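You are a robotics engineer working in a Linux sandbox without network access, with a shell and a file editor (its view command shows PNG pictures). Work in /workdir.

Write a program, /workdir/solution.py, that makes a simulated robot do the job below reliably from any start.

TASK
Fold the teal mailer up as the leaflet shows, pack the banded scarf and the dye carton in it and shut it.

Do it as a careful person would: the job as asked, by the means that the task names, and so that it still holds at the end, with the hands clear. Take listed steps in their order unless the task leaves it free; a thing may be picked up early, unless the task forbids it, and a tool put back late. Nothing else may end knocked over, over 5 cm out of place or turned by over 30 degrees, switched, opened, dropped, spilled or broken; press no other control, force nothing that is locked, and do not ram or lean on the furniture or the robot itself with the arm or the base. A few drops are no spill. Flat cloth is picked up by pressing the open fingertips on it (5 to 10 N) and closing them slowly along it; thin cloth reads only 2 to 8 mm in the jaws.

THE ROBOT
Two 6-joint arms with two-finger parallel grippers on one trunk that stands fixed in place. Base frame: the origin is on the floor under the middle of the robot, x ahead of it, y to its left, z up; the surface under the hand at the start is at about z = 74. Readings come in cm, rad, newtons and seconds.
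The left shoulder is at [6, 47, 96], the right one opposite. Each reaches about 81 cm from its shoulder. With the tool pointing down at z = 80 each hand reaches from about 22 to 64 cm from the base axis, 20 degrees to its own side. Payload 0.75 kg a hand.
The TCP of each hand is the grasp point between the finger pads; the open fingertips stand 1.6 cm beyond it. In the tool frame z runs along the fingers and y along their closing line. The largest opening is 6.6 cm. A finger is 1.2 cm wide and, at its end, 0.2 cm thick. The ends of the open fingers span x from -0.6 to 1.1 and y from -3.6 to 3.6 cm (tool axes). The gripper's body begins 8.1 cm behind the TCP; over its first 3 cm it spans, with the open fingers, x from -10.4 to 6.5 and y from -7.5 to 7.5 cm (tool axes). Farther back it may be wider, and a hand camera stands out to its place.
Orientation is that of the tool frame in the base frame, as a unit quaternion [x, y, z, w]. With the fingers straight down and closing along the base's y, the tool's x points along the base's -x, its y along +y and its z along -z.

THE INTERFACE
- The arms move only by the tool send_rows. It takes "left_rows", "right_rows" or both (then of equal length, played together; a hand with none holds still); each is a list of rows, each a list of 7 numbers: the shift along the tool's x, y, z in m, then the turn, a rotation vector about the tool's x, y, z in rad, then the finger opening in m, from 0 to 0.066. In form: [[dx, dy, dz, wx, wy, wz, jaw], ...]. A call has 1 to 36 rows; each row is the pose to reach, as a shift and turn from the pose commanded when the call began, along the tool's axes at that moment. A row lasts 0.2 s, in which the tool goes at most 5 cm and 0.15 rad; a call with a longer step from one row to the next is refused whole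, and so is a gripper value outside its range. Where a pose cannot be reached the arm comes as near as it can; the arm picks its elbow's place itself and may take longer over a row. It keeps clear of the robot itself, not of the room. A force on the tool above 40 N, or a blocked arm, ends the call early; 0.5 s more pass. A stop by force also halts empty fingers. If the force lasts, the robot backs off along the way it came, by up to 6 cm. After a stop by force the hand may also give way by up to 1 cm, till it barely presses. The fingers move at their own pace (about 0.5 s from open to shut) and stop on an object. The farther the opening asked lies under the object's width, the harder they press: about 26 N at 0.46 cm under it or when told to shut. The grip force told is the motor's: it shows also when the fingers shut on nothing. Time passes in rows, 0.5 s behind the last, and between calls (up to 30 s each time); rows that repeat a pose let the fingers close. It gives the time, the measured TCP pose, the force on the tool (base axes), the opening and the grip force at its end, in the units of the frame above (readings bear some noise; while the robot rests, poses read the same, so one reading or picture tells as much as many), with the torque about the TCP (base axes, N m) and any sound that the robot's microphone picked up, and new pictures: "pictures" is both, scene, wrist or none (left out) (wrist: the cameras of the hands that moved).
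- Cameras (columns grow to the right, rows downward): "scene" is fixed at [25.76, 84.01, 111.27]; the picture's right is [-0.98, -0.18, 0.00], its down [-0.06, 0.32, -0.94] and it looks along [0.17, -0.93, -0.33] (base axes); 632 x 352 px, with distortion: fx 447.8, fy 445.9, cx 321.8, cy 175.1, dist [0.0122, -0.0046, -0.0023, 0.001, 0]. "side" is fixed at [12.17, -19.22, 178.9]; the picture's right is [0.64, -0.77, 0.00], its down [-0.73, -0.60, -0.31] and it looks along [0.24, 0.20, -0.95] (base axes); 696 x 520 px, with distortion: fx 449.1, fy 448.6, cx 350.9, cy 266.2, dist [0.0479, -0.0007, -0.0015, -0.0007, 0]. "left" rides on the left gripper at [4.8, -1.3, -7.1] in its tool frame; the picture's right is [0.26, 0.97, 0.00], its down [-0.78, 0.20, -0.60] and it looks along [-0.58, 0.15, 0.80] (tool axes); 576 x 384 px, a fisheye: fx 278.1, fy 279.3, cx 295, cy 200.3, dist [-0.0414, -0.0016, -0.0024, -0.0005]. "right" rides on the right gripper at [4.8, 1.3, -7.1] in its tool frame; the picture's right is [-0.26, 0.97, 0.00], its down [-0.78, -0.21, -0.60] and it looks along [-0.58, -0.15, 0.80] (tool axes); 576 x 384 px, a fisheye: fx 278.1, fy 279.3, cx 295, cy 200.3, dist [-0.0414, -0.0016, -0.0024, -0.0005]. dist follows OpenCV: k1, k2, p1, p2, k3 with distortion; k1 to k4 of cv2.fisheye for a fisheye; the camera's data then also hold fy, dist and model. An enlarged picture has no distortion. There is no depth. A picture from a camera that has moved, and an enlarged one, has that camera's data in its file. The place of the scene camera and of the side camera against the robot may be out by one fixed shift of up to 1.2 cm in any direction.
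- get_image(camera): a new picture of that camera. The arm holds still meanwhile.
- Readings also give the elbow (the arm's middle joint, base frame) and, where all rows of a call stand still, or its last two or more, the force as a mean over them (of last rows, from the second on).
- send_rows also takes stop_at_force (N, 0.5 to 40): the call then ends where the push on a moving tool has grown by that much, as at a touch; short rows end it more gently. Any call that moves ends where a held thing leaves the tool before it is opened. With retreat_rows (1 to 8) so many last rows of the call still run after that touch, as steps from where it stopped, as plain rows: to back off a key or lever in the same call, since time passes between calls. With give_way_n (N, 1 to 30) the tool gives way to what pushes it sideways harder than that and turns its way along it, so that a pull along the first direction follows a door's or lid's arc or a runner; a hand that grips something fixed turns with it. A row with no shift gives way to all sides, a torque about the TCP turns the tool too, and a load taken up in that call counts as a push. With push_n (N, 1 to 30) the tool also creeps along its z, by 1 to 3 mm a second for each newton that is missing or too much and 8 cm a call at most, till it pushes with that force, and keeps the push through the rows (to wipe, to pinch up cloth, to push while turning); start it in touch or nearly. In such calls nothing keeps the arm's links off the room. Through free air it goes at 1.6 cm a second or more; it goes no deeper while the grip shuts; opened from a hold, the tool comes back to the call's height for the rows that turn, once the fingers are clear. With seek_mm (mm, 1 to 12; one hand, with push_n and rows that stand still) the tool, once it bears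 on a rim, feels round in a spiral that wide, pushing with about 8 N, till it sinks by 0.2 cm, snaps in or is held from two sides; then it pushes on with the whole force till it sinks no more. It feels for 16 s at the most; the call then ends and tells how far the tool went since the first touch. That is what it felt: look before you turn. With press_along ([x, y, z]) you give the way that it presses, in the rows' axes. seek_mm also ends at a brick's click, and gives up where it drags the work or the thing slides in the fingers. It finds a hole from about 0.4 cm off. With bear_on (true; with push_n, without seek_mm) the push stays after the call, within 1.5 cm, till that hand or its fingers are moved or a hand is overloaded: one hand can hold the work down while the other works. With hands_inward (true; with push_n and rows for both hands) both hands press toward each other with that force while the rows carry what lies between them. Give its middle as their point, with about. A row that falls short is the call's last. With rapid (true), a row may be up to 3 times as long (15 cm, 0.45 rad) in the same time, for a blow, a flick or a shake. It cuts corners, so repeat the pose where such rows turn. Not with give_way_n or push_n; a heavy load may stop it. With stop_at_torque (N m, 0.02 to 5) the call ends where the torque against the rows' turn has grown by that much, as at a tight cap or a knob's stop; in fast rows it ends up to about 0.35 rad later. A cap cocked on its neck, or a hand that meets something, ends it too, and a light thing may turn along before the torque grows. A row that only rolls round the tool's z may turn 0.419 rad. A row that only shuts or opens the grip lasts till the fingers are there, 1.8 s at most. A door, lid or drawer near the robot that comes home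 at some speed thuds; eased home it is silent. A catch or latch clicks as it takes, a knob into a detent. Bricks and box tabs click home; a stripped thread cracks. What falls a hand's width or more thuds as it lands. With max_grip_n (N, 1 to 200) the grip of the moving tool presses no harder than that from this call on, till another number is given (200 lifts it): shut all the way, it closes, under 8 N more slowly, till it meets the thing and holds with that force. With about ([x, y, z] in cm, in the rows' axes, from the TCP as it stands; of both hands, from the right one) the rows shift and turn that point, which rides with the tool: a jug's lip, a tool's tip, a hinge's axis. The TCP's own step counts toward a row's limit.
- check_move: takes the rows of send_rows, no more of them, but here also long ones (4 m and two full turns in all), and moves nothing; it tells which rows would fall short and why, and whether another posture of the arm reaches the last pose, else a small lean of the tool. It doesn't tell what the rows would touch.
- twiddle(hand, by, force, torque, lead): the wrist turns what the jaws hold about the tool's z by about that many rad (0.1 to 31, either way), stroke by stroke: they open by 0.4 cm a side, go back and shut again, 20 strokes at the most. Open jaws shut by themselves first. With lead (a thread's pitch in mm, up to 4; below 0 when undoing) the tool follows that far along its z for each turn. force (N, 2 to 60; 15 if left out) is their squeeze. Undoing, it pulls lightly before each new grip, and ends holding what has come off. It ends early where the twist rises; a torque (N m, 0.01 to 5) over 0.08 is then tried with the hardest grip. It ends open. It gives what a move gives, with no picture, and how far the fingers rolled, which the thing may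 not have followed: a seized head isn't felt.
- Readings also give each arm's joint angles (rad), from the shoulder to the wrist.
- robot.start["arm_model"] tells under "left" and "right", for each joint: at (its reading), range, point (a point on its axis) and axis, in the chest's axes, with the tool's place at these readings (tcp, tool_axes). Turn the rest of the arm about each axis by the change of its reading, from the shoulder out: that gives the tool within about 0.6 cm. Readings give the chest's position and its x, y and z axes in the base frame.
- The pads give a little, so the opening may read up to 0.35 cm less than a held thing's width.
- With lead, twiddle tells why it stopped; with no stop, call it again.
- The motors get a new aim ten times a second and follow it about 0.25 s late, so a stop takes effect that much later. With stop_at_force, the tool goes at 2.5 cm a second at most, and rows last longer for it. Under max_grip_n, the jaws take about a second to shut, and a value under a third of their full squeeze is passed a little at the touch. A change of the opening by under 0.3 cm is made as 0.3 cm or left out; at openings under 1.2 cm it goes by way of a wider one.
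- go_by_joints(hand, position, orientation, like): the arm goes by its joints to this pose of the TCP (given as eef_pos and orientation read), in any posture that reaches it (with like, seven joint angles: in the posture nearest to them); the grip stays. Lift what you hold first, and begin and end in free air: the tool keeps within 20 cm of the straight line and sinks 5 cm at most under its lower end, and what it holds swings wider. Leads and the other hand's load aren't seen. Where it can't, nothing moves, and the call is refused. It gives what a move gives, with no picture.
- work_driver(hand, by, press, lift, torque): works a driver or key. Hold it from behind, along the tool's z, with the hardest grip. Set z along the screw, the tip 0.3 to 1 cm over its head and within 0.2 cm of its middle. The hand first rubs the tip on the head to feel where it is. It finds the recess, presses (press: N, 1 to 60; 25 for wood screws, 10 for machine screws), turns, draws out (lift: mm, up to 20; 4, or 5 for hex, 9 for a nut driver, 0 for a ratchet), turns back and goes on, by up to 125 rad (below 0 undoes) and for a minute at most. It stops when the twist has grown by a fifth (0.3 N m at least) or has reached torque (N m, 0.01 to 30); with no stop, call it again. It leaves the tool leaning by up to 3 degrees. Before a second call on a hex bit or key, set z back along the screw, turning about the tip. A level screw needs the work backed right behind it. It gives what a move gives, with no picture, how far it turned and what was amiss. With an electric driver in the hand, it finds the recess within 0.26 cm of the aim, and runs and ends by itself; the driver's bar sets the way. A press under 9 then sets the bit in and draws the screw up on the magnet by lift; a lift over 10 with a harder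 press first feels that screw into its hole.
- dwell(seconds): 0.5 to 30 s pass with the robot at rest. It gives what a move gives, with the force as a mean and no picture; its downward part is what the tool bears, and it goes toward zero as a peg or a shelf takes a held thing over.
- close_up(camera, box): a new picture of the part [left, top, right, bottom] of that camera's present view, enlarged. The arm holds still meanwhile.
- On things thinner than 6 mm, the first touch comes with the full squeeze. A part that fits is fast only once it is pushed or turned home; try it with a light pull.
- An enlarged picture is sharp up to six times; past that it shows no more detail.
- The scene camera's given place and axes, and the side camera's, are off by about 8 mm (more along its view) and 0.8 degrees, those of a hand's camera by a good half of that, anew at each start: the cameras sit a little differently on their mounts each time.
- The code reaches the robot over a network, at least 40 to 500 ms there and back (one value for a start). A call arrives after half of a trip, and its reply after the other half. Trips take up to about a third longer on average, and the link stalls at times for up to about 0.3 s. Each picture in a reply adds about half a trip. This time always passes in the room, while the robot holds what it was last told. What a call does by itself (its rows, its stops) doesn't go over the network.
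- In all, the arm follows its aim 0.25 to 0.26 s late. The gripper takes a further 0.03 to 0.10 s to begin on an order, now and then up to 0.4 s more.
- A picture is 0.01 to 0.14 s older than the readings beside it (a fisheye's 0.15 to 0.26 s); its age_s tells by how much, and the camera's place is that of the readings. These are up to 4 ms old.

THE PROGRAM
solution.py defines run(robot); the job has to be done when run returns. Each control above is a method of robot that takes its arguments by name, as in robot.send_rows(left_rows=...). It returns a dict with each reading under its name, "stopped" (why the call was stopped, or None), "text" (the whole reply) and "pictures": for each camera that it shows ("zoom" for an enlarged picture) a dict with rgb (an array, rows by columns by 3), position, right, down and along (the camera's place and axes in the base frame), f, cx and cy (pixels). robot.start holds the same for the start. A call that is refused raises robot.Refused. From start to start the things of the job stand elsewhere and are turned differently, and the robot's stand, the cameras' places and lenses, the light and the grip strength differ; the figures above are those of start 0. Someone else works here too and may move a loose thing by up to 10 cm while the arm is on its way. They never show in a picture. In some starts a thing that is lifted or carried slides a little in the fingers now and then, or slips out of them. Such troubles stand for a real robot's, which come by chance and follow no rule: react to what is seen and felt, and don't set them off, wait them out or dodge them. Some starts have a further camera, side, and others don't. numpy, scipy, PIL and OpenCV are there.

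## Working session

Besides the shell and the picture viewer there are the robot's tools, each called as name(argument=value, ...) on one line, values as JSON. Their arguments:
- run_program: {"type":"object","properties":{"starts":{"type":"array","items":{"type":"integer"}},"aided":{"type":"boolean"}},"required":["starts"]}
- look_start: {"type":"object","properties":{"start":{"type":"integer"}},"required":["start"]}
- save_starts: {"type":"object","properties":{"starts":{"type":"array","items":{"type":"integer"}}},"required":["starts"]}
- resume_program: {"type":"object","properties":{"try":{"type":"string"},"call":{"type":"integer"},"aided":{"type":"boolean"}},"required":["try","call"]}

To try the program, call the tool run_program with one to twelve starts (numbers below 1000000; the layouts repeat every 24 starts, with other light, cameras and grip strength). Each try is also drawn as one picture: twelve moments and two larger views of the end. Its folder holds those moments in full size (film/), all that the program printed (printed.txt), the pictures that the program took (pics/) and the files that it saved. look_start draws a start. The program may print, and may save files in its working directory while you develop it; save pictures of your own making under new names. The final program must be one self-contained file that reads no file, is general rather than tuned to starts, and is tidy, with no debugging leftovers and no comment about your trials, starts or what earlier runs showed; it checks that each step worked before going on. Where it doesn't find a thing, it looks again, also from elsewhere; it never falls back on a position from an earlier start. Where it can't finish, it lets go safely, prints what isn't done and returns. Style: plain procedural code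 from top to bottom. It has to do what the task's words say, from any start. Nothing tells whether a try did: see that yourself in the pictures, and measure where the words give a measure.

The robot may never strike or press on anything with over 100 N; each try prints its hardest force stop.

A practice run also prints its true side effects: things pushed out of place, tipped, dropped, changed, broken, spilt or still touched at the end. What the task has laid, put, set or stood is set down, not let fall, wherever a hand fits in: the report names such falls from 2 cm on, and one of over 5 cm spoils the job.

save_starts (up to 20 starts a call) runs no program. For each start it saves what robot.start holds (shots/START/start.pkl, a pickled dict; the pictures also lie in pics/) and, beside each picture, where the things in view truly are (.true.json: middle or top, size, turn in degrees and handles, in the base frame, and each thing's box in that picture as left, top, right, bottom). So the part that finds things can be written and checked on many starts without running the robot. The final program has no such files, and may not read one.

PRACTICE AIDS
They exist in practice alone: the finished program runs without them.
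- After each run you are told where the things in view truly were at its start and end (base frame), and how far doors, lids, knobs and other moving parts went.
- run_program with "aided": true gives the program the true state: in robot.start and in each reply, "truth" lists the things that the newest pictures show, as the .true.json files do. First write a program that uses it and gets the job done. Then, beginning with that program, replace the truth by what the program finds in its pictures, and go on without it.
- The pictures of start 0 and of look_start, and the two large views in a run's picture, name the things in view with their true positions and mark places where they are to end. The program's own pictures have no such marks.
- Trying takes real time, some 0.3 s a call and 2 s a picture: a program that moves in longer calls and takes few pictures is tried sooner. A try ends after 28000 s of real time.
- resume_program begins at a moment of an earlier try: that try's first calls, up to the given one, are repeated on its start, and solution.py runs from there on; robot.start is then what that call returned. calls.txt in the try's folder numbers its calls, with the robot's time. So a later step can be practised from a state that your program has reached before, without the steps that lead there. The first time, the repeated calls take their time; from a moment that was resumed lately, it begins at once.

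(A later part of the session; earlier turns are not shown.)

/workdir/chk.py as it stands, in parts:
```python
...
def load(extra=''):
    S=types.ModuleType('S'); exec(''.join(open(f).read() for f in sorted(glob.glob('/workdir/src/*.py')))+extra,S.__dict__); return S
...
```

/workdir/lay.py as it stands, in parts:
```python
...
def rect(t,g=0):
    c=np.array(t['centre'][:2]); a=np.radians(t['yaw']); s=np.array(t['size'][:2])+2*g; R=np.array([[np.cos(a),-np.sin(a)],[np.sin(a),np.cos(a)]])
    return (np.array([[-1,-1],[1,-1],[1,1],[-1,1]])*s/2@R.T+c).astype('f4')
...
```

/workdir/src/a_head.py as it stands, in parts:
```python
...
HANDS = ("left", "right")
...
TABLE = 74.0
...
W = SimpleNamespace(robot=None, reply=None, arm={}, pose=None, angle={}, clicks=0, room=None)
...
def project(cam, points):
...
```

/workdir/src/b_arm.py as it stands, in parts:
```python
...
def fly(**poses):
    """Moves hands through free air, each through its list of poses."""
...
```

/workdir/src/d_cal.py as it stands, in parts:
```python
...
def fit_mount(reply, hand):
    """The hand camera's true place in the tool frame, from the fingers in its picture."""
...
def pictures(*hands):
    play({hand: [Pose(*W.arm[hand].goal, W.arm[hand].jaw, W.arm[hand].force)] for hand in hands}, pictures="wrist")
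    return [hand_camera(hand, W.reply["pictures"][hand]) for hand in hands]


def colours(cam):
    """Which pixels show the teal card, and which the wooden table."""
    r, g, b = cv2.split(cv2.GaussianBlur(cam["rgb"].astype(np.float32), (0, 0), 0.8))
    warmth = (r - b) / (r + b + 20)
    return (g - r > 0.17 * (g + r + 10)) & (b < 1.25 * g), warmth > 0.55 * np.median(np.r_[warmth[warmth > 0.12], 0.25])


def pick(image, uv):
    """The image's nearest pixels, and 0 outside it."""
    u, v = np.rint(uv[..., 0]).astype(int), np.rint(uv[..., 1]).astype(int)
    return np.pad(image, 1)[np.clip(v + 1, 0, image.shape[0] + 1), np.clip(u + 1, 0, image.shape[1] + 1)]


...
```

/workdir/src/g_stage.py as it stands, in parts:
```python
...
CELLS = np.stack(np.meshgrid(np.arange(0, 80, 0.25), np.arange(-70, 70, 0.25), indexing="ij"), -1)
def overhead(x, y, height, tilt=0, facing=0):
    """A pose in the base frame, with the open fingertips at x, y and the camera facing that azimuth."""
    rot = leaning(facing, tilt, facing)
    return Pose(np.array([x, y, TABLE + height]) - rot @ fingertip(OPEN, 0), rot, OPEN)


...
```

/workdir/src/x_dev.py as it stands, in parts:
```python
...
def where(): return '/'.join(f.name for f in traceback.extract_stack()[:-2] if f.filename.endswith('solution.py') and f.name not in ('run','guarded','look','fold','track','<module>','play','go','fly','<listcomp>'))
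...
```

```bash
cd /workdir; cat src/g_stage.py src/h_pack.py src/w_run.py src/x_dev.py; cat exp/e51.py
```

```text
# ---------------------------------------------------------------- getting ready, and keeping the mailer in reach

VIEWS = (((-14, 2, 14), (30, 5, 90)), ((-10, -2, 9), (-20, 25, 40)), ((-14, 2, 8), (90, 25, 30)), ((-13, -3, 9), (-35, 28, -20)),
         ((-13, -2, 7), (-20, 30, 70)), ((-13, 2, 7), (30, 10, 10)), ((-14, 0, 6), (100, 20, 80)))
CELLS = np.stack(np.meshgrid(np.arange(0, 80, 0.25), np.arange(-70, 70, 0.25), indexing="ij"), -1)


def overhead(x, y, height, tilt=0, facing=0):
    """A pose in the base frame, with the open fingertips at x, y and the camera facing that azimuth."""
    rot = leaning(facing, tilt, facing)
    return Pose(np.array([x, y, TABLE + height]) - rot @ fingertip(OPEN, 0), rot, OPEN)


def find_blank():
    """Looks over the table from several places until the flat blank is in view."""
    for left, right in ((24, -12), (38, -2), (8, -28)):
        fly(left=[overhead(36, left, 26, -5, -50)], right=[overhead(36, right, 26, -5, 50)])
        W.pose, score = search_pose(pictures(*HANDS))
        if score > 0.45:
            return
    raise Stuck("the teal mailer is not to be seen")


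def calibrate(views):
    """Learns the joints' offsets and the blank's pose from views of the blank; begins again if they disagree."""
    for _ in range(3):
        seen = []
        for point, lean in views:
            fly(**{hand: [viewpoint(hand, point, lean)] for hand in HANDS})
            seen += filter(None, map(sight_blank, HANDS, pictures(*HANDS)))
            counts = [sum(view[0] == hand for view in seen) for hand in HANDS]
            error = fit_arms(seen) if min(counts) else np.inf
        if min(counts) >= 2 and error < 0.25:
            return
        find_blank()
    raise Stuck("the hands cannot be placed against the mailer")


def map_table():
    """For each cell of the table, how far it is to the nearest thing other than the mailer."""
    free, taken = np.zeros(CELLS.shape[:2], bool), np.zeros(CELLS.shape[:2], bool)
    for y in (-28, -12):
        fly(left=[overhead(33, y + 44, 26, -10)], right=[overhead(33, y, 26, -10)])
        for cam in pictures(*HANDS):
            uv = project(cam, np.dstack([CELLS, np.full(free.shape, TABLE + 0.5)]))
            free |= pick(np.logical_or(*colours(cam)), uv)
            taken |= pick(cam["rgb"].max(2) > 70, uv)
    things = cv2.morphologyEx(np.uint8(taken & ~free & (CELLS[..., 0] > 27)), cv2.MORPH_OPEN, np.ones((5, 5)))
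    things = cv2.morphologyEx(things, cv2.MORPH_CLOSE, np.ones((17, 17)))
    W.room = (cv2.distanceTransform(1 - things, cv2.DIST_L2, 5) - cv2.distanceTransform(things, cv2.DIST_L2, 5)) / 4


def crowding(points, pose):
    """How far the worst of these points of the mailer's frame comes nearer than 1.5 cm to other things."""
    return max(0, 1.5 - sample(W.room, 4 * (in_world(points, pose)[:, :2] - CELLS[0, 0])[:, ::-1]).min())


def footprint():
    """Points along the edges of the mailer's panels that are low enough to meet things on the table."""
    points = folded({name: np.vstack([np.linspace([*a, 0], [*b, 0], 8) for a, b in zip(p[3], p[3][1:] + p[3][:1])])
                     for name, p in PANELS.items()}, W.angle)
    return points[points[:, 2] < 3.2]


def best_stage(yaw, reach):
    """The pose of the mailer nearest to where both hands work best, with the table free to reach cm on its right."""
    points = np.vstack([footprint(), [(reach, y, 0) for y in range(-7, 8)] + [(22, y, 0) for y in range(-12, 15) if reach > 22]])
    poses = [np.array([x, y, np.radians(yaw + d)]) for x in (36.5, 35.5) for y in np.arange(6, 23.0) for d in (0, -5, 5)]
    return min(poses, key=lambda p: 10 * crowding(points, p) + p[1] + abs(p[0] - 36.5) + 0.6 * abs(np.degrees(p[2]) - yaw))


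def next_leg(goal):
    """The end of the first straight slide on a way to goal that keeps clear of other things."""
    points, change = footprint(), pose_change(goal, W.pose)

    def cost(via):
        legs = np.vstack([np.linspace(W.pose, via, 8)[1:], np.linspace(via, W.pose + change, 8)[1:]])
        detour = np.linalg.norm((via - W.pose) * [1, 1, 15]) + np.linalg.norm((W.pose + change - via) * [1, 1, 15])
        return sum(crowding(points, pose) ** 2 for pose in legs) + 0.3 * detour + 1.5 * (via != W.pose + change).any()
    vias = [W.pose + change] + [np.array([x, y, W.pose[2] + part * change[2]]) for x in range(31, 42, 2) for y in range(6, 27, 3)
                                for part in (0, 0.5, 1)]
    step = min((via for via in vias if np.abs((via - W.pose) * [1, 1, 15]).max() > 0.7), key=cost) - W.pose
    return W.pose + step / np.ceil(abs(step[2]) / 0.6 + 1e-9)


def drag_blank(goal):
    """Presses the fingertips of both hands on panels that lie flat, and slides the mailer to goal."""
    if max(W.angle.values()) < 20:
        points = np.vstack([SURFACE[name] for name in PANELS if name.endswith(("inner", "ear", "wing", "tuck"))])
    else:
        points = np.array([(s * x, 0, HALF) for s in (-1, 1) for x in (17.5, 19, 20.5)])
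    places = {}
    for hand in HANDS:
        ideal = 37, (W.pose[1] + goal[1]) / 2 - 21 * SIDE[hand]
        misses = [np.linalg.norm(in_world(points, pose)[:, :2] - ideal, axis=1) for pose in (W.pose, goal)]
        places[hand] = points[np.maximum(*misses).argmin()]

    def at(hand, pose, height, down=0, pull=0):
        point = in_world([*places[hand][:2], 0.4 + height], pose)
        way = in_world(places[hand], goal) - in_world(places[hand])
        dx, dy, _ = point - W.arm[hand].point[0]
        away = np.degrees(np.arctan2(dy, dx))
        rot = leaning(away, np.clip(np.hypot(dx, dy) - 36, 0, 35), away)
        return Pose(point - rot @ fingertip(0, 0), rot, 0, pull * way / max(np.linalg.norm(way), 0.5) - down * UP)
    fly(**{hand: [at(hand, W.pose, 10), at(hand, W.pose, 2)] for hand in HANDS})
    play({hand: [at(hand, W.pose, 0.5)] for hand in HANDS}, speed=0.7, free=True)
    play({hand: [at(hand, W.pose, 0), at(hand, W.pose, 0, 6)] for hand in HANDS}, speed=0.4)
    play({hand: [at(hand, pose, 0, 6, 2.5) for pose in np.linspace(W.pose, goal, 5)[1:]] for hand in HANDS}, speed=1, hold=1)
    play({hand: [at(hand, goal, 0), at(hand, goal, 1)] for hand in HANDS}, speed=1)
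    play({hand: [at(hand, goal, 10)] for hand in HANDS}, free=True)
    W.pose = goal


def slide_box(goal):
    """Takes the box by its front wall and slides it to goal."""
    hand = "left" if W.pose[1] + goal[1] > 16 else "right"
    pinch_front_wall(hand, 0)
    go(hand, *[carried(present(hand), pose) for pose in np.linspace(W.pose, goal, 5)[1:]], speed=0.8, spin=0.04, hold=2)
    W.pose = goal
    free_front_wall(hand)


def stage(yaw, reach):
    """Slides the mailer to where the next step can be done, unless it lies there already."""
    for _ in range(8):
        goal = best_stage(yaw, reach)
        if (np.abs(pose_change(goal, W.pose)) < (1.2, 1.5, 0.07)).all():
            return
        flat = max(W.angle[hand + " outer"] + W.angle[hand + " inner"] for hand in HANDS) < 12
        (drag_blank if flat else slide_box)(next_leg(goal))
        look(*HANDS)
    raise Stuck("the mailer does not slide into reach")


# ---------------------------------------------------------------- packing

def over_thing(thing, height, jaw, flip):
    """The right hand's pose with the fingertips height over a thing's top, and the jaws across its width."""
    facing = np.degrees(thing[3]) + 180 * flip
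    rot = leaning(facing, 4, facing)
    return Pose(thing[:3] + height * UP - rot @ fingertip(jaw, 0), rot, jaw)


def take_thing(name):
    """Grips the scarf or the carton across its width and lifts it a little."""
    arm, thing = W.arm["right"], find_thing(name)
    flip = min((0, 1), key=lambda k: posture(arm, over_thing(thing, 0, OPEN, k))[2]
               + abs(posture(arm, over_thing(thing, 0, OPEN, k))[0][5]))
    fly(right=[over_thing(thing, 9, OPEN, flip)])
    for _ in range(4):
        fly(right=[over_thing(thing, 3, OPEN, flip)])
        before, thing = thing, find_thing(name, thing)
        if np.linalg.norm(thing[:2] - before[:2]) < 1.5:
            break
    go("right", over_thing(thing, 0.6, OPEN, flip), speed=0.6, free=True)
    go("right", over_thing(thing, -GRIP_DEPTH, OPEN, flip), speed=0.5, hold=2)
    go("right", over_thing(thing, -GRIP_DEPTH, 0, flip), hold=6, max_grip_n=12)
    if abs(W.reply["right_grip_width"] - GOODS[name][1]) > 0.7:
        raise Blocked(f"the grip misses the {name}")
    go("right", over_thing(thing, 1.8, 0, flip), speed=0.8, carrying=True)


def put_thing(name, floor):
    """Carries the thing over the side wall and sets it down on floor, the height of what lies in the box."""
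    def at(x, y, bottom, jaw=0):
        return spot("right", (x, y, bottom + GOODS[name][2] - GRIP_DEPTH), (0, 6, 0), jaw)
    play({"right": flight("right", at(-19, -3, 3.8))}, speed=2, spin=0.1, free=True, carrying=True)
    go("right", at(-17.5, -3, 7.8), at(-1, -3, 7.8), speed=1.5, carrying=True)
    go("right", at(-1, -0.3, 7.5), at(-1, -0.1, floor - 0.1), speed=0.6, hold=2, carrying=True)
    go("right", at(-1, -0.1, floor - 0.1, GOODS[name][1] + 0.6), hold=4, max_grip_n=200)
    go("right", at(-1, -0.2, 7, GOODS[name][1] + 0.6), at(-1, -3, 8.5, OPEN), speed=1)


def pack(name, floor):
    take_thing(name)
    hold_side_wall("left", 60)
    put_thing(name, floor)
    fly(right=[spot("right", (-16, -4, 16), (0, 8, 0), OPEN)])
    let_go("left")


# ---------------------------------------------------------------- the job

def back_off():
    """Frees both hands after a move that was cut short."""
    for hand, arm in W.arm.items():
        jaw = max(arm.jaw, min(W.reply[hand + "_grip_width"] + 2, OPEN))
        for shift in (np.zeros(3), -4 * arm.goal[1][:, 2], 6 * UP):
            try:
                go(hand, shifted(present(hand, jaw), shift), speed=1.5, max_grip_n=200)
            except (Blocked, Stuck):
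                continue


def fold(action, args, least, changed, yaw=-90, reach=25):
    """Does one step of the folding, again if need be, until each crease in least stands at its angle or more."""
    for tries in range(5):
        lacking = [name for name in least if W.angle[name] < least[name]]
        if not lacking:
            return
        if tries == 4:
            raise Stuck(f"the {lacking[0]} panel does not stay folded")
        try:
            stage(yaw, reach)
            action(*args)
        except Blocked:
            back_off()
        look(*HANDS, changed=changed)


def lift_wall(wall):
    if W.angle[f"left {wall} ear"] < 9:
        loosen_ear(wall)
    raise_wall(wall)


def get_ready(robot):
    W.robot, W.reply, W.angle = robot, robot.start, dict.fromkeys(PANELS, 0.0)
    for hand in HANDS:
        W.arm[hand] = make_arm(robot.start, hand)
        W.arm[hand].mount = fit_mount(robot.start, hand)[:2]
    find_blank()
    calibrate(VIEWS[:4])
    map_table()
    stage(-90, 25)
    calibrate(VIEWS)


def raise_walls():
    for wall in ("back", "front"):
        fold(lift_wall, [wall], {wall: 30}, [wall, f"left {wall} ear"])
    fold(crease_front_wall, [], {"front": 72}, ["front"])
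    fold(crease_back_wall, [], {"back": 72}, ["back"])


def fold_ears():
    for hand in HANDS:
        for wall in ("back", "front"):
            fold(fold_ear, [hand, wall], {f"{hand} {wall} ear": 72}, [f"{hand} {wall} ear"])
    fold(straighten_walls, [], {"back": 82, "front": 82}, ["back", "front"])


def fold_sides():
    for hand, yaw, reach in (("right", -90, 25), ("left", -80, 10)):
        flap = [f"{hand} {part}" for part in ("outer", "top", "inner")]
        fold(lift_side, [hand], {flap[0]: 20}, flap, yaw, reach)
        fold(latch_side, [hand], {flap[0]: 80, flap[2]: 80}, flap, yaw, min(reach, 12.5))


def pack_goods():
    stage(-88, 10)
    pack("banded scarf", 0.3)
    look(*HANDS)
    stage(-88, 10)
    pack("dye carton", 2.2)
    look(*HANDS)


def shut_box():
    for hand in ("right", "left"):
        fold(fold_wing, [hand], {hand + " wing": 84}, [hand + " wing"], -88, 10)
    fold(fold_tuck, [], {"tuck": 42}, ["tuck"], -88, 10)
    fold(shut_lid, [], {"lid": 85}, ["lid", "tuck"], -88, 10)


import pickle, time, traceback, sys
np.set_printoptions(precision=2, suppress=True, linewidth=200)
AIDED = True; LOOKS = []; LOG = []; BIAS = np.zeros(3); TR = {}; TC = [-9]; T0 = time.time()
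def truth(): return TR
def tpose(T):
    m = T['teal mailer']; a = np.radians(m['yaw'])
    for n, sg in (('back wall', 1), ('front wall', -1)):
        if n in T:
            d = (np.array(T[n]['pivot']) - m['centre']) * sg; b = np.arctan2(d[1], d[0]) - np.pi / 2
            a = a + np.pi * np.round((b - a) / np.pi); break
    if 'left outer wall' in T and 'right outer wall' in T:
        d = np.array(T['right outer wall']['pivot']) - T['left outer wall']['pivot']; a = np.arctan2(d[1], d[0])
    return W.pose + pose_change([m['centre'][0], m['centre'][1], a], W.pose)
def short(n): return ''.join(w[0] for w in n.split()) if ' ' in n else n
def key_of(n): return n.replace(' wall top',' top').replace(' wall','').replace('lid wing','wing').replace('tuck flap','tuck')
def tangles(T0):
    T={key_of(n):t for n,t in T0.items() if 'now' in t}; A={k:t['now'] for k,t in T.items()}
    def ang(k,sg):
        d=mailer_axes().T@np.array(T[k]['axis'])*(1 if k.startswith('left') else -1); return np.degrees(np.arctan2(d[2]*sg,d[1]))
    for s in HANDS:
        if s+' front ear' in T: A.setdefault('front',ang(s+' front ear',-1))
        if s+' back ear' in T: A.setdefault('back',ang(s+' back ear',1))
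    for s in HANDS:
        if s+' wing' in T and 'back' in A: A.setdefault('lid',(ang(s+' wing',1)-A['back']+90)%360-90)
    return A
def astr(A): return ' '.join(f"{short(n)}={v:.0f}" for n, v in sorted(A.items()) if abs(v) > 1.5)
def pstr(p): return f"({p[0]:.1f},{p[1]:.1f},{np.degrees(p[2]):.0f})"
def where(): return '/'.join(f.name for f in traceback.extract_stack()[:-2] if f.filename.endswith('solution.py') and f.name not in ('run','guarded','look','fold','track','<module>','play','go','fly','<listcomp>'))
def say(*a): print(f"[{W.reply['clock']:.0f}]", *a, flush=True)
_take = take_readings
def take_readings(reply):
    odd=[l for l in reply.get('text','').split('\n') if l.strip() and not l.startswith(('left_','right_','chest','clock','truth','stops so far','picture')) and 'joints allow' not in l]
    if 'left_joint angles' in reply:
        _take(reply); LOG.append(dict(where=' '.join(f'{f.name}:{f.lineno}' for f in traceback.extract_stack()[:-1] if f.filename.endswith('solution.py') and f.name not in ('run','guarded','fold','play','go')), pose=W.pose,
            reply={k:v for k,v in reply.items() if k not in ('pictures','text','truth')}, arms={h:dict(goal=a.goal,force=a.force,jaw=a.jaw,now=tool_pose(h),q=a.q,offset=a.offset,lead=a.lead,command=a.command) for h,a in W.arm.items()}))
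    if odd: say('  TEXT',where(),' / '.join(odd)[:200])
    if reply.get('pictures') and reply['clock'] > TC[0] + 3: TR.clear()
    if reply.get('pictures'): TC[0] = reply['clock']; TR.update({t['name'].replace('teal mailer ', ''): t for t in reply.get('truth', [])})
def keep(kind, cams, **k):
    LOOKS.append(dict(kind=kind, where=where(), clock=W.reply['clock'], cams=[dict(c, rgb=cv2.imencode('.png', c['rgb'])[1]) for c in cams], truth=dict(TR),
        pose=None if W.pose is None else W.pose.copy(), angle=dict(W.angle), hands={h:(*tool_pose(h),W.reply[h+'_grip_width']) for h in HANDS}, **k))
_track = globals().get('track')
def track(cams, changed=()):
    keep('track', cams, changed=list(changed)); old = dict(W.angle)
    if not AIDED: _track(cams, changed)
    has = 'teal mailer' in TR
    if has: tp, ta = tpose(TR) + W.bias, tangles(TR); LOOKS[-1].update(tpose=tp, tangle=ta)
    if AIDED and has: W.pose = tp; W.angle.update(ta)
    err = ''
    if has and not AIDED: err = ' ERR '+pstr(W.pose-tp)+' '+' '.join(f'{short(k)}{W.angle[k]-v:+.0f}' for k,v in ta.items() if abs(W.angle[k]-v)>5)
    say(where(), pstr(W.pose), ' '.join(f"{short(k)}={v:.0f}" for k,v in W.angle.items() if abs(v-old[k])>3 or k in changed)+err)
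_find_thing = globals().get('find_thing')
def find_thing(name, near=None):
    if not AIDED: return _find_thing(name, near)
    if near is None: fly(right=[overhead(33, -25, 24, -10)])
    c = pictures('right')[0]; keep('thing', [c], name=name, near=near)
    if name not in TR: take_readings(W.robot.get_image(camera='scene'))
    t = TR[name]; a = np.radians(t['yaw']); a = a if near is None else a + np.pi*np.round((near[3]-a)/np.pi)
    say(name, t['centre'], t['yaw']); return np.array([*t['centre'][:2], t['foot_top_z'][1], a])
_fit_arms = fit_arms
def fit_arms(views):
    e = _fit_arms(views); W.last = (len(views), e); W.views = list(views); return e
_calibrate = calibrate
def calibrate(views):
    _calibrate(views); W.bias = W.pose - tpose(TR) if 'teal mailer' in TR else np.zeros(3); say('cal', W.last[0], round(W.last[1], 3), pstr(W.pose), 'err', pstr(W.pose - tpose(TR)) if 'teal mailer' in TR else '', *[np.degrees(a.offset).round(1) for a in W.arm.values()])
_next_leg = next_leg
def next_leg(goal):
    g = _next_leg(goal); say('slide', pstr(W.pose), '>', pstr(g), 'goal', pstr(goal)); np.save('room.npy', W.room); return g
_back_off = back_off
def back_off():
    e = sys.exc_info(); say('BLOCKED', str(e[1])[:110], [f'{f.name}:{f.lineno}' for f in traceback.extract_tb(e[2])][1:]); _back_off()
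def save_state(name):
    pickle.dump({k: v for k, v in vars(W).items() if k != 'robot'}, open(name + '.state', 'wb')); say('STATE', name, f'real {time.time()-T0:.0f}')
def guarded(robot, state, *steps):
    try:
        if state: vars(W).update(pickle.load(open(state, 'rb'))); W.robot = robot; take_readings(robot.start)
        else: get_ready(robot); save_state('ready')
        for f in steps: f(); save_state(f.__name__)
    except Exception as e: say('ERR', type(e).__name__, str(e)[:100], [f'{f.name}:{f.lineno}' for f in traceback.extract_tb(sys.exc_info()[2])])
    finally: pickle.dump(LOOKS, open('looks.pkl', 'wb')); pickle.dump(LOG, open('log.pkl', 'wb'))
def run(robot): guarded(robot,None,raise_walls,fold_ears,fold_sides,pack_goods,shut_box)
```

```bash
cd /workdir; cat t6.py; echo ------; cat chk.py; echo -----; cat t3.py; echo ----; cat lg.py; echo ----; cat rm.py; ls runs | tail -8
```

```text
import feas,chk,numpy as np,itertools,sys
S=feas.S; W=S.W
wall=sys.argv[1]
for place,lean in eval(sys.argv[2]):
    o=[]
    for y in (6,14,21):
        chk.setup(S,7,(36.5,y,-90)); P=S.spot('right',(*place,0.4),lean,0); a=W.arm['right']; q,m,t=S.posture(a,P); p,R=S.forward(a,q)[:2]; w={}
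        for ang in ((0,30,50,70,85) if wall=='front' else (0,45,70,85,100)):
            A=dict.fromkeys(S.PANELS,0.0); A.update({'back':45,wall:ang})
            for it in filter(None,chk.report(S,(p,R,0),A,None,lim=1.2,flim=0.5).split(', ')):
                k,v=it.split()
                if k not in('f+/base','f-/base'): w[k]=min(float(v),w.get(k,9))
        o.append(f"q2 {np.degrees(q[1]):.0f} q3 {np.degrees(q[2]):.0f} q5 {np.degrees(q[4]):.0f} t{t:.0f} {w}")
    print(place,lean,*o,sep=' | ')
------
"""offline clearance + IK checker"""
import numpy as np, cv2, pickle, types, glob
from scipy.spatial import cKDTree
def load(extra=''):
    S=types.ModuleType('S'); exec(''.join(open(f).read() for f in sorted(glob.glob('/workdir/src/*.py')))+extra,S.__dict__); return S
def loft(secs,step=0.45):
    P=[]
    for (z0,*a),(z1,*b) in zip(secs,secs[1:]):
        for t in np.linspace(0,1,int(abs(z1-z0)/step)+2):
            x0,x1,y0,y1=np.array(a)*(1-t)+np.array(b)*t; z=z0+(z1-z0)*t
            xs=np.linspace(x0,x1,int((x1-x0)/step)+2); ys=np.linspace(y0,y1,int((y1-y0)/step)+2)
            P+=[(x,y,z) for i,x in enumerate(xs) for j,y in enumerate(ys) if t in(0,1) or i in(0,len(xs)-1) or j in(0,len(ys)-1)]
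    return np.array(P)
FING=loft([(1.6,-0.11,0.87,0,0.21),(-2.3,-1.5,1.66,0.38,1.87),(-3.6,-2.0,2.9,0.5,2.3),(-4.9,-2.5,2.9,0.6,2.4),(-5.4,-1.9,2.0,0.65,2.3),(-8.1,-1.9,2.0,0.9,2.2)],0.35)
BODY={'rail':loft([(-8.1,-2.4,3.2,-7.3,7.3),(-10,-2.4,3.2,-7.3,7.3)],0.6),'motor':loft([(-10,-2.8,2.5,-2.2,2.2),(-21,-2.8,2.5,-2.5,2.5)],0.8),
 'housing':loft([(-9.0,-10.2,-7,-2.6,2.6),(-11,-10.4,-4.5,-2.6,2.6),(-13.5,-7,-2.8,-2.6,2.6)],0.7),'cam':loft([(-6.4,4.6,6.5,-2.3,2.3),(-8.6,3.2,6.5,-2.3,2.3)],0.6)}
def parts(p,R,jaw,f=None):
    d={k:v@R.T+p for k,v in BODY.items()}
    for s in (1,-1): d['f+' if s>0 else 'f-']=((FING+[0,jaw/2,0])*[1,s,1])@R.T+p
    return d
_SDF={}
def sdf(S,name):
    if name not in _SDF:
        m=np.zeros((1000,1000),'u1'); cv2.fillPoly(m,[np.round((np.array(S.PANELS[name][3])+50)*10).astype('i4')],1)
        _SDF[name]=(cv2.distanceTransform(1-m,cv2.DIST_L2,0)-cv2.distanceTransform(m,cv2.DIST_L2,0))/10
    return _SDF[name]
def panel_dist(S,pts,name,fr):
    R,t=fr[name]; q=(pts-t)@R; ij=np.clip(np.round((q[:,:2]+50)*10).astype(int),0,999); d=sdf(S,name)[ij[:,1],ij[:,0]]; h=np.abs(q[:,2]-0.15)-0.15
    return np.where((d<0)&(h<0),np.maximum(d,h),np.hypot(np.maximum(d,0),np.maximum(h,0))).min()
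def report(S,pose,angle,other=None,lim=0.8,flim=0.25):
    P=parts(*pose); fr=S.panel_frames(angle); out=[]
    for k,v in P.items():
        m=S.in_mailer(v); L=flim if k[0]=='f' else lim
        if m[:,2].min()<L and k[0]!='f': out.append(f'{k}/table {m[:,2].min():.1f}')
        b=np.hypot(np.maximum(v[:,0]-18,0),np.maximum(v[:,2]-83,0)).min()
        if b<2.5: out.append(f'{k}/bench {b:.1f}')
        for n in S.PANELS:
            d=panel_dist(S,m,n,fr)
            if d<L: out.append(f'{k}/{S.short(n)} {d:.1f}')
    if other is not None:
        d=cKDTree(np.vstack(list(parts(*other).values()))).query(np.vstack(list(P.values()))[::3])[0].min()
        if d<4: out.append(f'HAND {d:.1f}')
    return ', '.join(out)
def draw(S,poses,angle,views=((0,89),(200,25),(-90,0),(180,0)),sc=7,size=(330,260),centre=(0,3,5)):
    fr=S.panel_frames(angle); ims=[]
    for az,el in views:
        az,el=np.radians([az if el<89 else -90,el]); e=np.array([np.cos(az)*np.cos(el),np.sin(az)*np.cos(el),np.sin(el)]); r=S.unit(np.cross([0,0,1],e)); u=np.cross(e,r)
        pr=lambda X:np.round(np.c_[size[0]/2+sc*(X-centre)@r,size[1]/2-sc*(X-centre)@u]).astype('i4')
        im=np.full((size[1],size[0],3),255,'u1')
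        for pose in poses:
            for k,v in parts(*pose).items(): cv2.polylines(im,[cv2.convexHull(pr(S.in_mailer(v)))],True,(0,0,200) if k[0]=='f' else (90,90,90))
        for n,(R,t) in fr.items():
            o=np.array(S.PANELS[n][3]); cv2.polylines(im,[pr(np.c_[o,np.full(len(o),0.15)]@R.T+t)],True,(150,130,0))
        ims.append(im)
    return np.hstack(ims)
def setup(S,start=7,pose=(34,17,-90)):
    st=pickle.load(open(f'/workdir/shots/{start}/start.pkl','rb'))
    for h in S.HANDS: S.W.arm[h]=S.make_arm(st,h); S.W.arm[h].q=S.inverse(S.W.arm[h],np.array([36,-S.SIDE[h]*22,96.]),np.diag([-1.,1,-1]),S.W.arm[h].q)[0]; S.W.arm[h].goal=S.tool_pose(h)
    S.W.pose=np.array([pose[0],pose[1],np.radians(pose[2])])
def walk(S,h,items,other=None,quiet=False):
    arm=S.W.arm[h]
    for tag,pose,angle in items:
        m5=9;dq=0;em=0
        for p,R,j,_ in S.densify(arm,[pose],2,0.1):
            q,e=S.inverse(arm,p,R,arm.q); dq=max(dq,abs(q-arm.q).max()); m5=min(m5,abs(q[4])); arm.q=q; em=max(em,e)
        arm.goal=pose[:2]; arm.jaw=pose[2]
        print(f'{h[0]} {tag:8s}',np.degrees(q).round().astype(int),f'q5>{np.degrees(m5):.0f} dq {np.degrees(dq):.0f}',f'MISS {em:.1f}' if em>0.05 else '',report(S,pose,angle,other))
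-----
import feas,chk,lay,pickle,numpy as np,cv2,sys,traceback
S=feas.S; W=S.W; T=pickle.load(open('truth0.pkl','rb'))
def board(t):
    if 'goods board' in t: return t['goods board']
    a,b=t['banded scarf'],t['dye carton']; return dict(centre=(np.array(a['centre'])+b['centre'])/2,yaw=a['yaw']-4,size=[16,22])
def show(tag):
    print('  ',tag,feas.brief({'':list(feas.NOTES)})); feas.NOTES.clear()
for i in map(int,sys.argv[1:]) if sys.argv[1:] else range(24):
    t=T[i]; p=lay.mpose(t); chk.setup(S,i,(*p[:2],np.degrees(p[2]))); W.angle=dict.fromkeys(S.PANELS,0.0); W.reply=feas.reply()
    things=np.zeros(S.CELLS.shape[:2],'u1'); cv2.fillPoly(things,[np.int32(4*(lay.rect(board(t))-S.CELLS[0,0]))[:,::-1].copy()],1); things[66*4:,55*4:105*4]=1
    W.room=(cv2.distanceTransform(1-things,cv2.DIST_L2,5)-cv2.distanceTransform(things,cv2.DIST_L2,5))/4
    ps=lambda p:f"({p[0]:.1f},{p[1]:.1f},{np.degrees(p[2]):.0f})"; o=[f'{i} {ps(p)} c{S.crowding(S.footprint(),p):.1f}']
    S._drag=getattr(S,'_drag',S.drag_blank)
    def drag(g):
        c=max(S.crowding(S.footprint(),q) for q in np.linspace(W.pose,g,12)[1:]); o.append(f'>{ps(g)} c{c:.1f}'); S._drag(g)
    S.drag_blank=drag
    try: S.stage(-90,25)
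    except S.Stuck as e: o.append('STUCK '+' '.join(f'{f.name}:{f.lineno}' for f in traceback.extract_tb(sys.exc_info()[2])))
    W.angle.update({k:90 for k in S.PANELS if 'ear' in k or k in('front','back')}); W.angle.update(feas.sides('right',41,0,19)); g1=S.best_stage(-90,12.5)
    W.angle.update(feas.sides('right',90,87,93)); g2=S.best_stage(-80,10); W.angle.update(feas.sides('left',90,87,93)); W.pose=S.best_stage(-88,10)
    print(*o,feas.brief({'':list(feas.NOTES)}),'|',ps(g1),ps(g2),ps(W.pose),end=''); feas.NOTES.clear()
    for n,fl in (('banded scarf',0.3),('dye carton',2.2)):
        S.find_thing=lambda n,near=None: np.array([*t[n]['centre'][:2],76.8,np.radians(t[n]['yaw'])])
        try: S.look(*S.HANDS); S.pack(n,fl)
        except S.Stuck: print(' STUCK',' '.join(f'{f.name}:{f.lineno}' for f in traceback.extract_tb(sys.exc_info()[2])),end='')
        print(' ',feas.brief({n[0]:list(feas.NOTES)}),end=''); feas.NOTES.clear()
    print(flush=True)
----
"""python3 lg.py run first last : per-call tip miss (mailer frame), force"""
import pickle,sys,glob,numpy as np
np.set_printoptions(precision=1,suppress=True,linewidth=200)
L=pickle.load(open(glob.glob('runs/'+sys.argv[1]+'*/log.pkl')[0],'rb')); a,b=map(float,sys.argv[2:4]); hands=sys.argv[4:] or ['left','right']
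for e in L:
    r=e['reply']
    if not a<=r['clock']<=b: continue
    c,s=np.cos(e['pose'][2]),np.sin(e['pose'][2]); R=np.array([[c,-s,0],[s,c,0],[0,0,1]]); o=f"{r['clock']:.0f} {' '.join(e['where'].split()[-2:]):34s}"
    for h in hands:
        A=e['arms'][h]; t=np.array([0.38,0,1.6]); g=A['goal'][0]+A['goal'][1]@t; n=A['now'][0]+A['now'][1]@t
        o+=f" {h[0]} at {(n-[*e['pose'][:2],74])@R} miss {(n-g)@R} F {(np.array(r[h+'_force'])@R).round().astype(int)}"+(f" g {r[h+'_grip_width']}/{r[h+'_finger_force']} q {np.degrees(A['q']).round().astype(int)}" if len(hands)==1 else '')
    print(o)
----
import sys,numpy as np,cv2,pickle,glob,lay,re
T=pickle.load(open('truth0.pkl','rb')); ims=[]
for d in sys.argv[1:]:
    r=np.load(f'runs/{d}/room.npy'); t=T[int(d.split('start')[1])%24]; im=cv2.cvtColor(np.uint8(np.clip(128+r*20,0,255)*(r>0)),cv2.COLOR_GRAY2BGR)
    if 'goods board' in t: cv2.polylines(im,[np.int32(4*(lay.rect(t['goods board'])-[0,-70]))[:,::-1].copy()],True,(0,0,255))
    ims.append(im[::-1,::-1][:240,60:520])
cv2.imwrite('pics/t.png',np.hstack(ims))
066_start4
067_start4
068_start4
069_start4
070_start4
071_start11
071_start15
071_start3
```

```bash
cd /workdir; cat feas.py; python3 t6.py front "[((-4,-0.5),(0,30,30)),((-4,-0.5),(0,36,30)),((-4,-0.5),(10,36,20)),((-4.5,-0.5),(10,36,30)),((-4.5,-0.5),(0,38,10)),((-4.5,-0.5),(-10,38,10)),((-4.5,0),(-10,36,30)),((-4.5,0),(10,36,40))]"
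```

```text
"""dry run of the ops at a stage pose: python3 feas.py x y yaw [c]  (c: clearances)"""
import sys, pickle, numpy as np, types, glob, traceback, chk
from scipy.spatial.transform import Rotation
S=types.ModuleType('S'); exec(compile(''.join(open(f).read() for f in sorted(glob.glob('/workdir/src/[a-w]_*.py'))),'sol','exec'),S.__dict__); W=S.W
S.short=lambda n:''.join(w[0] for w in n.split()) if ' ' in n else n
CLEAR=False; NOTES=[]; T=[0]
def reply():
    r={'stopped':None,'text':''}
    for h,a in W.arm.items(): r.update({h+'_finger_force':3,h+'_grip_width':a.jaw or 5.3})
    return r
def play(paths,speed=3.0,spin=0.11,hold=0,free=False,**k):
    where=' '.join(f'{f.name}:{f.lineno}' for f in traceback.extract_stack()[:-1] if f.filename=='sol' and f.name not in('fly','go'))
    plans={}; worst={}
    for h,p in paths.items():
        plans[h]=S.motor_rows(W.arm[h],S.densify(W.arm[h],p,*((speed,spin) if CLEAR else (4,0.25)))); g=plans[h][-1][2][1]; e=np.degrees(S.turn_of(p[-1].rot.T@g))
        if np.hypot(*e[:2])>2: worst[h[0]+' tilt']=np.hypot(*e[:2])
        if abs(e[2])>3: worst[h[0]+' twist']=abs(e[2])
    n=max(map(len,plans.values())); T[0]+=(n+hold)*0.2+0.8
    for i in range(n):
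        for h,rows in plans.items():
            a=W.arm[h]; a.command,a.jaw,a.goal,a.force,q,a.way=rows[min(i,len(rows)-1)]; dq=np.degrees(abs(q-a.q).max()); a.q=q
            if dq>(25 if CLEAR else 50): worst[h[0]+' dq']=dq
            if not CLEAR:
                v=np.vstack([b[::9] for b in chk.BODY.values()])@a.goal[1].T+a.goal[0]; b=np.hypot(np.maximum(v[:,0]-18,0),np.maximum(v[:,2]-83,0)).min()
                if b<1.5: worst[h[0]+' bench']=min(b,worst.get(h[0]+' bench',9))
        if not CLEAR or i%2 and i<n-1: continue
        for h in plans:
            a=W.arm[h]; o=W.arm[S.OTHER[h]]
            for it in filter(None,chk.report(S,(*a.goal,a.jaw),W.angle,(*o.goal,o.jaw),lim=1.0,flim=0.2).split(', ')):
                key,v=it.split()
                if free or 'HAND' in key or 'bench' in key or 'table' in key: worst[h[0]+' '+key]=min(float(v),worst.get(h[0]+' '+key,99))
    if worst: NOTES.append((where,worst))
    W.reply=reply()
S.play=play; S.track=S.wait=S.pictures=S.anchor=lambda *a,**k:None
def sides(h,o,t,i): return {h+' outer':o,h+' top':t,h+' inner':i}
OPS=[('le b',S.loosen_ear,('back',),{'left back ear':14}),('rw b',S.raise_wall,('back',),{'back':52,'left back ear':8}),
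 ('le f',S.loosen_ear,('front',),{'left front ear':14}),('rw f',S.raise_wall,('front',),{'front':45,'left front ear':8}),
 ('cf',S.crease_front_wall,(),{'front':88}),('cb',S.crease_back_wall,(),{'back':88}),
 ('lbe',S.fold_ear,('left','back'),{'left back ear':90,'back':78}),('lfe',S.fold_ear,('left','front'),{'left front ear':90,'front':78}),
 ('rbe',S.fold_ear,('right','back'),{'right back ear':90}),('rfe',S.fold_ear,('right','front'),{'right front ear':90}),
 ('str',S.straighten_walls,(),{'back':90,'front':90}),('rl',S.lift_side,('right',),sides('right',41,0,19)),('rs',S.latch_side,('right',),sides('right',90,87,93)),('ll',S.lift_side,('left',),sides('left',41,0,19)),('ls',S.latch_side,('left',),sides('left',90,87,93)),
 ('rwg',S.fold_wing,('right',),{'right wing':90}),('lwg',S.fold_wing,('left',),{'left wing':90}),('tuck',S.fold_tuck,(),{'tuck':56}),('lid',S.shut_lid,(),{'lid':90,'tuck':90})]
def run(pose,only=None):
    chk.setup(S,7,pose); W.angle=dict.fromkeys(S.PANELS,0.0); out={}
    for name,f,args,after in OPS:
        if not only or name in only:
            NOTES.clear()
            try:
                for h in S.HANDS: a=W.arm[h]; p=S.home(h); a.q=S.posture(a,p)[0]; a.goal=S.tool_pose(h); a.jaw=6.6; a.force=np.zeros(3)
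                f(*args); W.angle.update(after); S.fly(**{h:[S.home(h)] for h in S.HANDS})
            except S.Stuck: NOTES.append((' '.join(f'{f.name}:{f.lineno}' for f in traceback.extract_tb(sys.exc_info()[2]) if f.filename=='sol'),{'STUCK':99}))
            out[name]=list(NOTES)
        W.angle.update(after)
    return out
def brief(out):
    o=[]
    for n,notes in out.items():
        w={}
        for _,d in notes:
            for k,v in d.items(): w[k]=(min if 'bench' in k else max)(v,w.get(k,v))
        if w: o.append(n+'['+','.join(f"{k.replace(' ','')}{v:.0f}" for k,v in w.items())+']')
    return ' '.join(o)
if __name__=='__main__':
    CLEAR=True; out=run([float(v) for v in sys.argv[1:4]],sys.argv[4:])
    for n,notes in out.items():
        for where,w in notes: print(n,'|',where,'::',', '.join(f'{k} {v:.1f}' for k,v in w.items()))
    print('time',round(T[0]))
(-4, -0.5) | (0, 30, 30) | q2 46 q3 83 q5 31 t0 {'cam/rfe': 0.4} | q2 58 q3 58 q5 40 t0 {'cam/rfe': 0.4} | q2 67 q3 44 q5 34 t10 {'cam/rfe': -0.1, 'rail/rfe': 1.0}
(-4, -0.5) | (0, 36, 30) | q2 46 q3 88 q5 28 t0 {'cam/rfe': 0.3} | q2 56 q3 65 q5 33 t0 {'cam/rfe': 0.3} | q2 67 q3 45 q5 33 t6 {'cam/rfe': -0.1, 'rail/rfe': 1.1}
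(-4, -0.5) | (10, 36, 20) | q2 44 q3 91 q5 19 t0 {'rail/rfe': 0.9, 'cam/rfe': 0.4} | q2 54 q3 69 q5 26 t0 {'rail/rfe': 0.9, 'cam/rfe': 0.4} | q2 67 q3 44 q5 33 t3 {'rail/rfe': 0.5, 'cam/rfe': 0.1}
(-4.5, -0.5) | (10, 36, 30) | q2 44 q3 92 q5 19 t0 {'cam/rfe': -0.1} | q2 53 q3 71 q5 25 t0 {'cam/rfe': -0.1} | q2 67 q3 43 q5 36 t1 {'cam/rfe': -0.1, 'rail/rfe': 1.2}
(-4.5, -0.5) | (0, 38, 10) | q2 45 q3 90 q5 27 t0 {'rail/rfe': 1.0} | q2 55 q3 69 q5 31 t0 {'rail/rfe': 1.0} | q2 67 q3 45 q5 35 t3 {'rail/rfe': 0.6}
(-4.5, -0.5) | (-10, 38, 10) | q2 47 q3 85 q5 36 t0 {} | q2 58 q3 63 q5 40 t0 {} | q2 67 q3 46 q5 35 t8 {'rail/rfe': 0.7}
(-4.5, 0) | (-10, 36, 30) | q2 48 q3 83 q5 37 t0 {} | q2 59 q3 59 q5 42 t0 {} | q2 67 q3 45 q5 34 t10 {'cam/rfe': 0.3}
(-4.5, 0) | (10, 36, 40) | q2 44 q3 92 q5 20 t0 {'cam/rfe': -0.1} | q2 54 q3 70 q5 26 t0 {'cam/rfe': -0.1} | q2 67 q3 44 q5 34 t2 {'cam/rfe': -0.1}
```

```bash
cd /workdir; python3 - <<'EOF'
import re
def sub(f,a,b,n=1):
    s=open(f).read(); assert s.count(a)>=1,(f,a); open(f,'w').write(s.replace(a,b) if n==0 else s.replace(a,b,n))
sub('src/d_cal.py','''    warmth = (r - b) / (r + b + 20)
''','''    warmth = (r - b) / (r + b + 20) * (r > 70)
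''')
sub('src/g_stage.py','''    free, taken = np.zeros(CELLS.shape[:2], bool), np.zeros(CELLS.shape[:2], bool)
    for y in (-28, -12):
        fly(left=[overhead(33, y + 44, 26, -10)], right=[overhead(33, y, 26, -10)])
        for cam in pictures(*HANDS):
            uv = project(cam, np.dstack([CELLS, np.full(free.shape, TABLE + 0.5)]))
            free |= pick(np.logical_or(*colours(cam)), uv)
            taken |= pick(cam["rgb"].max(2) > 70, uv)
    things = cv2.morphologyEx(np.uint8(taken & ~free & (CELLS[..., 0] > 27)), cv2.MORPH_OPEN, np.ones((5, 5)))
''','''    votes = np.zeros(CELLS.shape[:2])
    for cam in cams:
        taken = np.where(np.logical_or(*colours(cam)), -1.0, cam["rgb"].max(2) > 70)
        votes += pick(taken, project(cam, np.dstack([CELLS, np.full(votes.shape, TABLE + 0.6)])))
    things = cv2.morphologyEx(np.uint8((votes > 0) & (CELLS[..., 0] > 27)), cv2.MORPH_OPEN, np.ones((5, 5)))
''')
sub('src/g_stage.py','def map_table():','''def survey():
    cams = []
    for y in (-28, -12):
        fly(left=[overhead(33, y + 44, 26, -10)], right=[overhead(33, y, 26, -10)])
        cams += pictures(*HANDS)
    return cams


def map_table(cams):''')
sub('src/w_run.py','map_table()','map_table(survey())')
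EOF
ls runs/071_start15 runs/071_start15/pics | head -60; grep -n "pictures" runs/071_start15/calls.txt | head -20 | cut -c1-150
```

```text
runs/071_start15:
calls.txt
film
film.png
log.pkl
looks.pkl
pics
printed.txt
room.npy
solution.py

runs/071_start15/pics:
000_left.json
000_left.png
000_right.json
000_right.png
000_scene.json
000_scene.png
000_side.json
000_side.png
004_left.json
004_left.png
004_right.json
004_right.png
007_left.json
007_left.png
007_right.json
007_right.png
010_left.json
010_left.png
010_right.json
010_right.png
012_left.json
012_left.png
012_right.json
012_right.png
015_left.json
015_left.png
015_right.json
015_right.png
018_left.json
018_left.png
018_right.json
018_right.png
020_left.json
020_left.png
020_right.json
020_right.png
031_left.json
031_left.png
031_right.json
031_right.png
```

```bash
cd /workdir; cat > t8.py <<'EOF'
import chk,pickle,numpy as np,cv2,glob,json,sys,lay
from PIL import Image
S=chk.load(); W=S.W; T=pickle.load(open('truth0.pkl','rb')); ims=[]
for d in sys.argv[1:]:
    n=int(d.split('start')[1]); st=pickle.load(open(f'shots/{n}/start.pkl','rb')); L=pickle.load(open(f'runs/{d}/log.pkl','rb'))
    idx=[i for i,e in enumerate(L) if 'map_table' in e['where'] and 'pictures' in e['where']]
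    cams=[]
    for i in idx:
        for h in S.HANDS:
            f=f'runs/{d}/pics/{i+1:03d}_{h}'; c=json.load(open(f+'.json')); c['rgb']=np.array(Image.open(f+'.png').convert('RGB'))
            m=S.fit_mount(st,h); p,R=L[i]['arms'][h]['now']; c=dict(st['pictures'][h],rgb=c['rgb'],position=p+R@m[0],R=R@m[1]); cams.append(c)
    S.map_table(cams); r=W.room; t=T[n%24]; im=cv2.cvtColor(np.uint8(np.clip(128+r*20,0,255)*(r>0)),cv2.COLOR_GRAY2BGR)
    if 'goods board' in t: cv2.polylines(im,[np.int32(4*(lay.rect(t['goods board'])-[0,-70]))[:,::-1].copy()],True,(0,0,255))
    ims.append(im[::-1,::-1][:240,60:520])
cv2.imwrite('pics/t.png',np.vstack([np.hstack(ims[:2]),np.hstack(ims[2:])]))
EOF
python3 t8.py 070_start4 071_start11 071_start15 071_start3
```

```text
Traceback (most recent call last):
  File "/workdir/t8.py", line 5, in <module>
    n=int(d.split('start')[1]); st=pickle.load(open(f'shots/{n}/start.pkl','rb')); L=pickle.load(open(f'runs/{d}/log.pkl','rb'))
                                                                                                 ~~~~^^^^^^^^^^^^^^^^^^^^^^^^^^
FileNotFoundError: [Errno 2] No such file or directory: 'runs/070_start4/log.pkl'
```

View /workdir/pics/t.png

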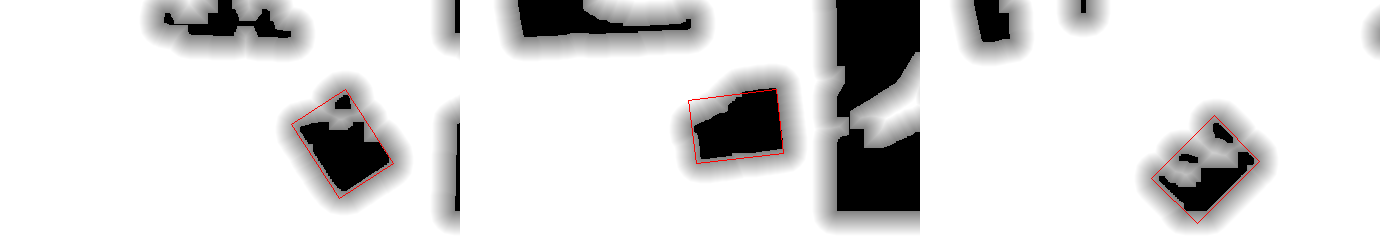

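```bash
cd /workdir; python3 t8.py 071_start11 071_start15 071_start3 071_start3
```

```text
Traceback (most recent call last):
  File "/workdir/t8.py", line 10, in <module>
    f=f'runs/{d}/pics/{i+1:03d}_{h}'; c=json.load(open(f+'.json')); c['rgb']=np.array(Image.open(f+'.png').convert('RGB'))
                                                  ~~~~^^^^^^^^^^^
FileNotFoundError: [Errno 2] No such file or directory: 'runs/071_start11/pics/016_left.json'
```

View /workdir/pics/t.png

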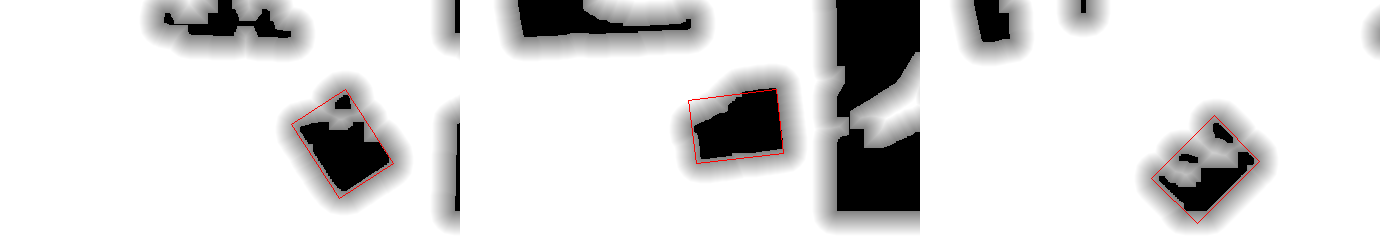

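```bash
cd /workdir; python3 - <<'EOF'
s=open('t8.py').read()
s=s.replace("    cams=[]\n","    cams=[]; allp=[i for i,e in enumerate(L) if 'pictures' in e['where']]; files=sorted(glob.glob(f'runs/{d}/pics/*_left.json'))[1:]\n")
s=s.replace("f=f'runs/{d}/pics/{i+1:03d}_{h}'","f=files[allp.index(i)][:-9]+h")
open('t8.py','w').write(s)
EOF
python3 t8.py 071_start11 071_start15 071_start3 071_start3 && echo ok
```

```text
ok
```

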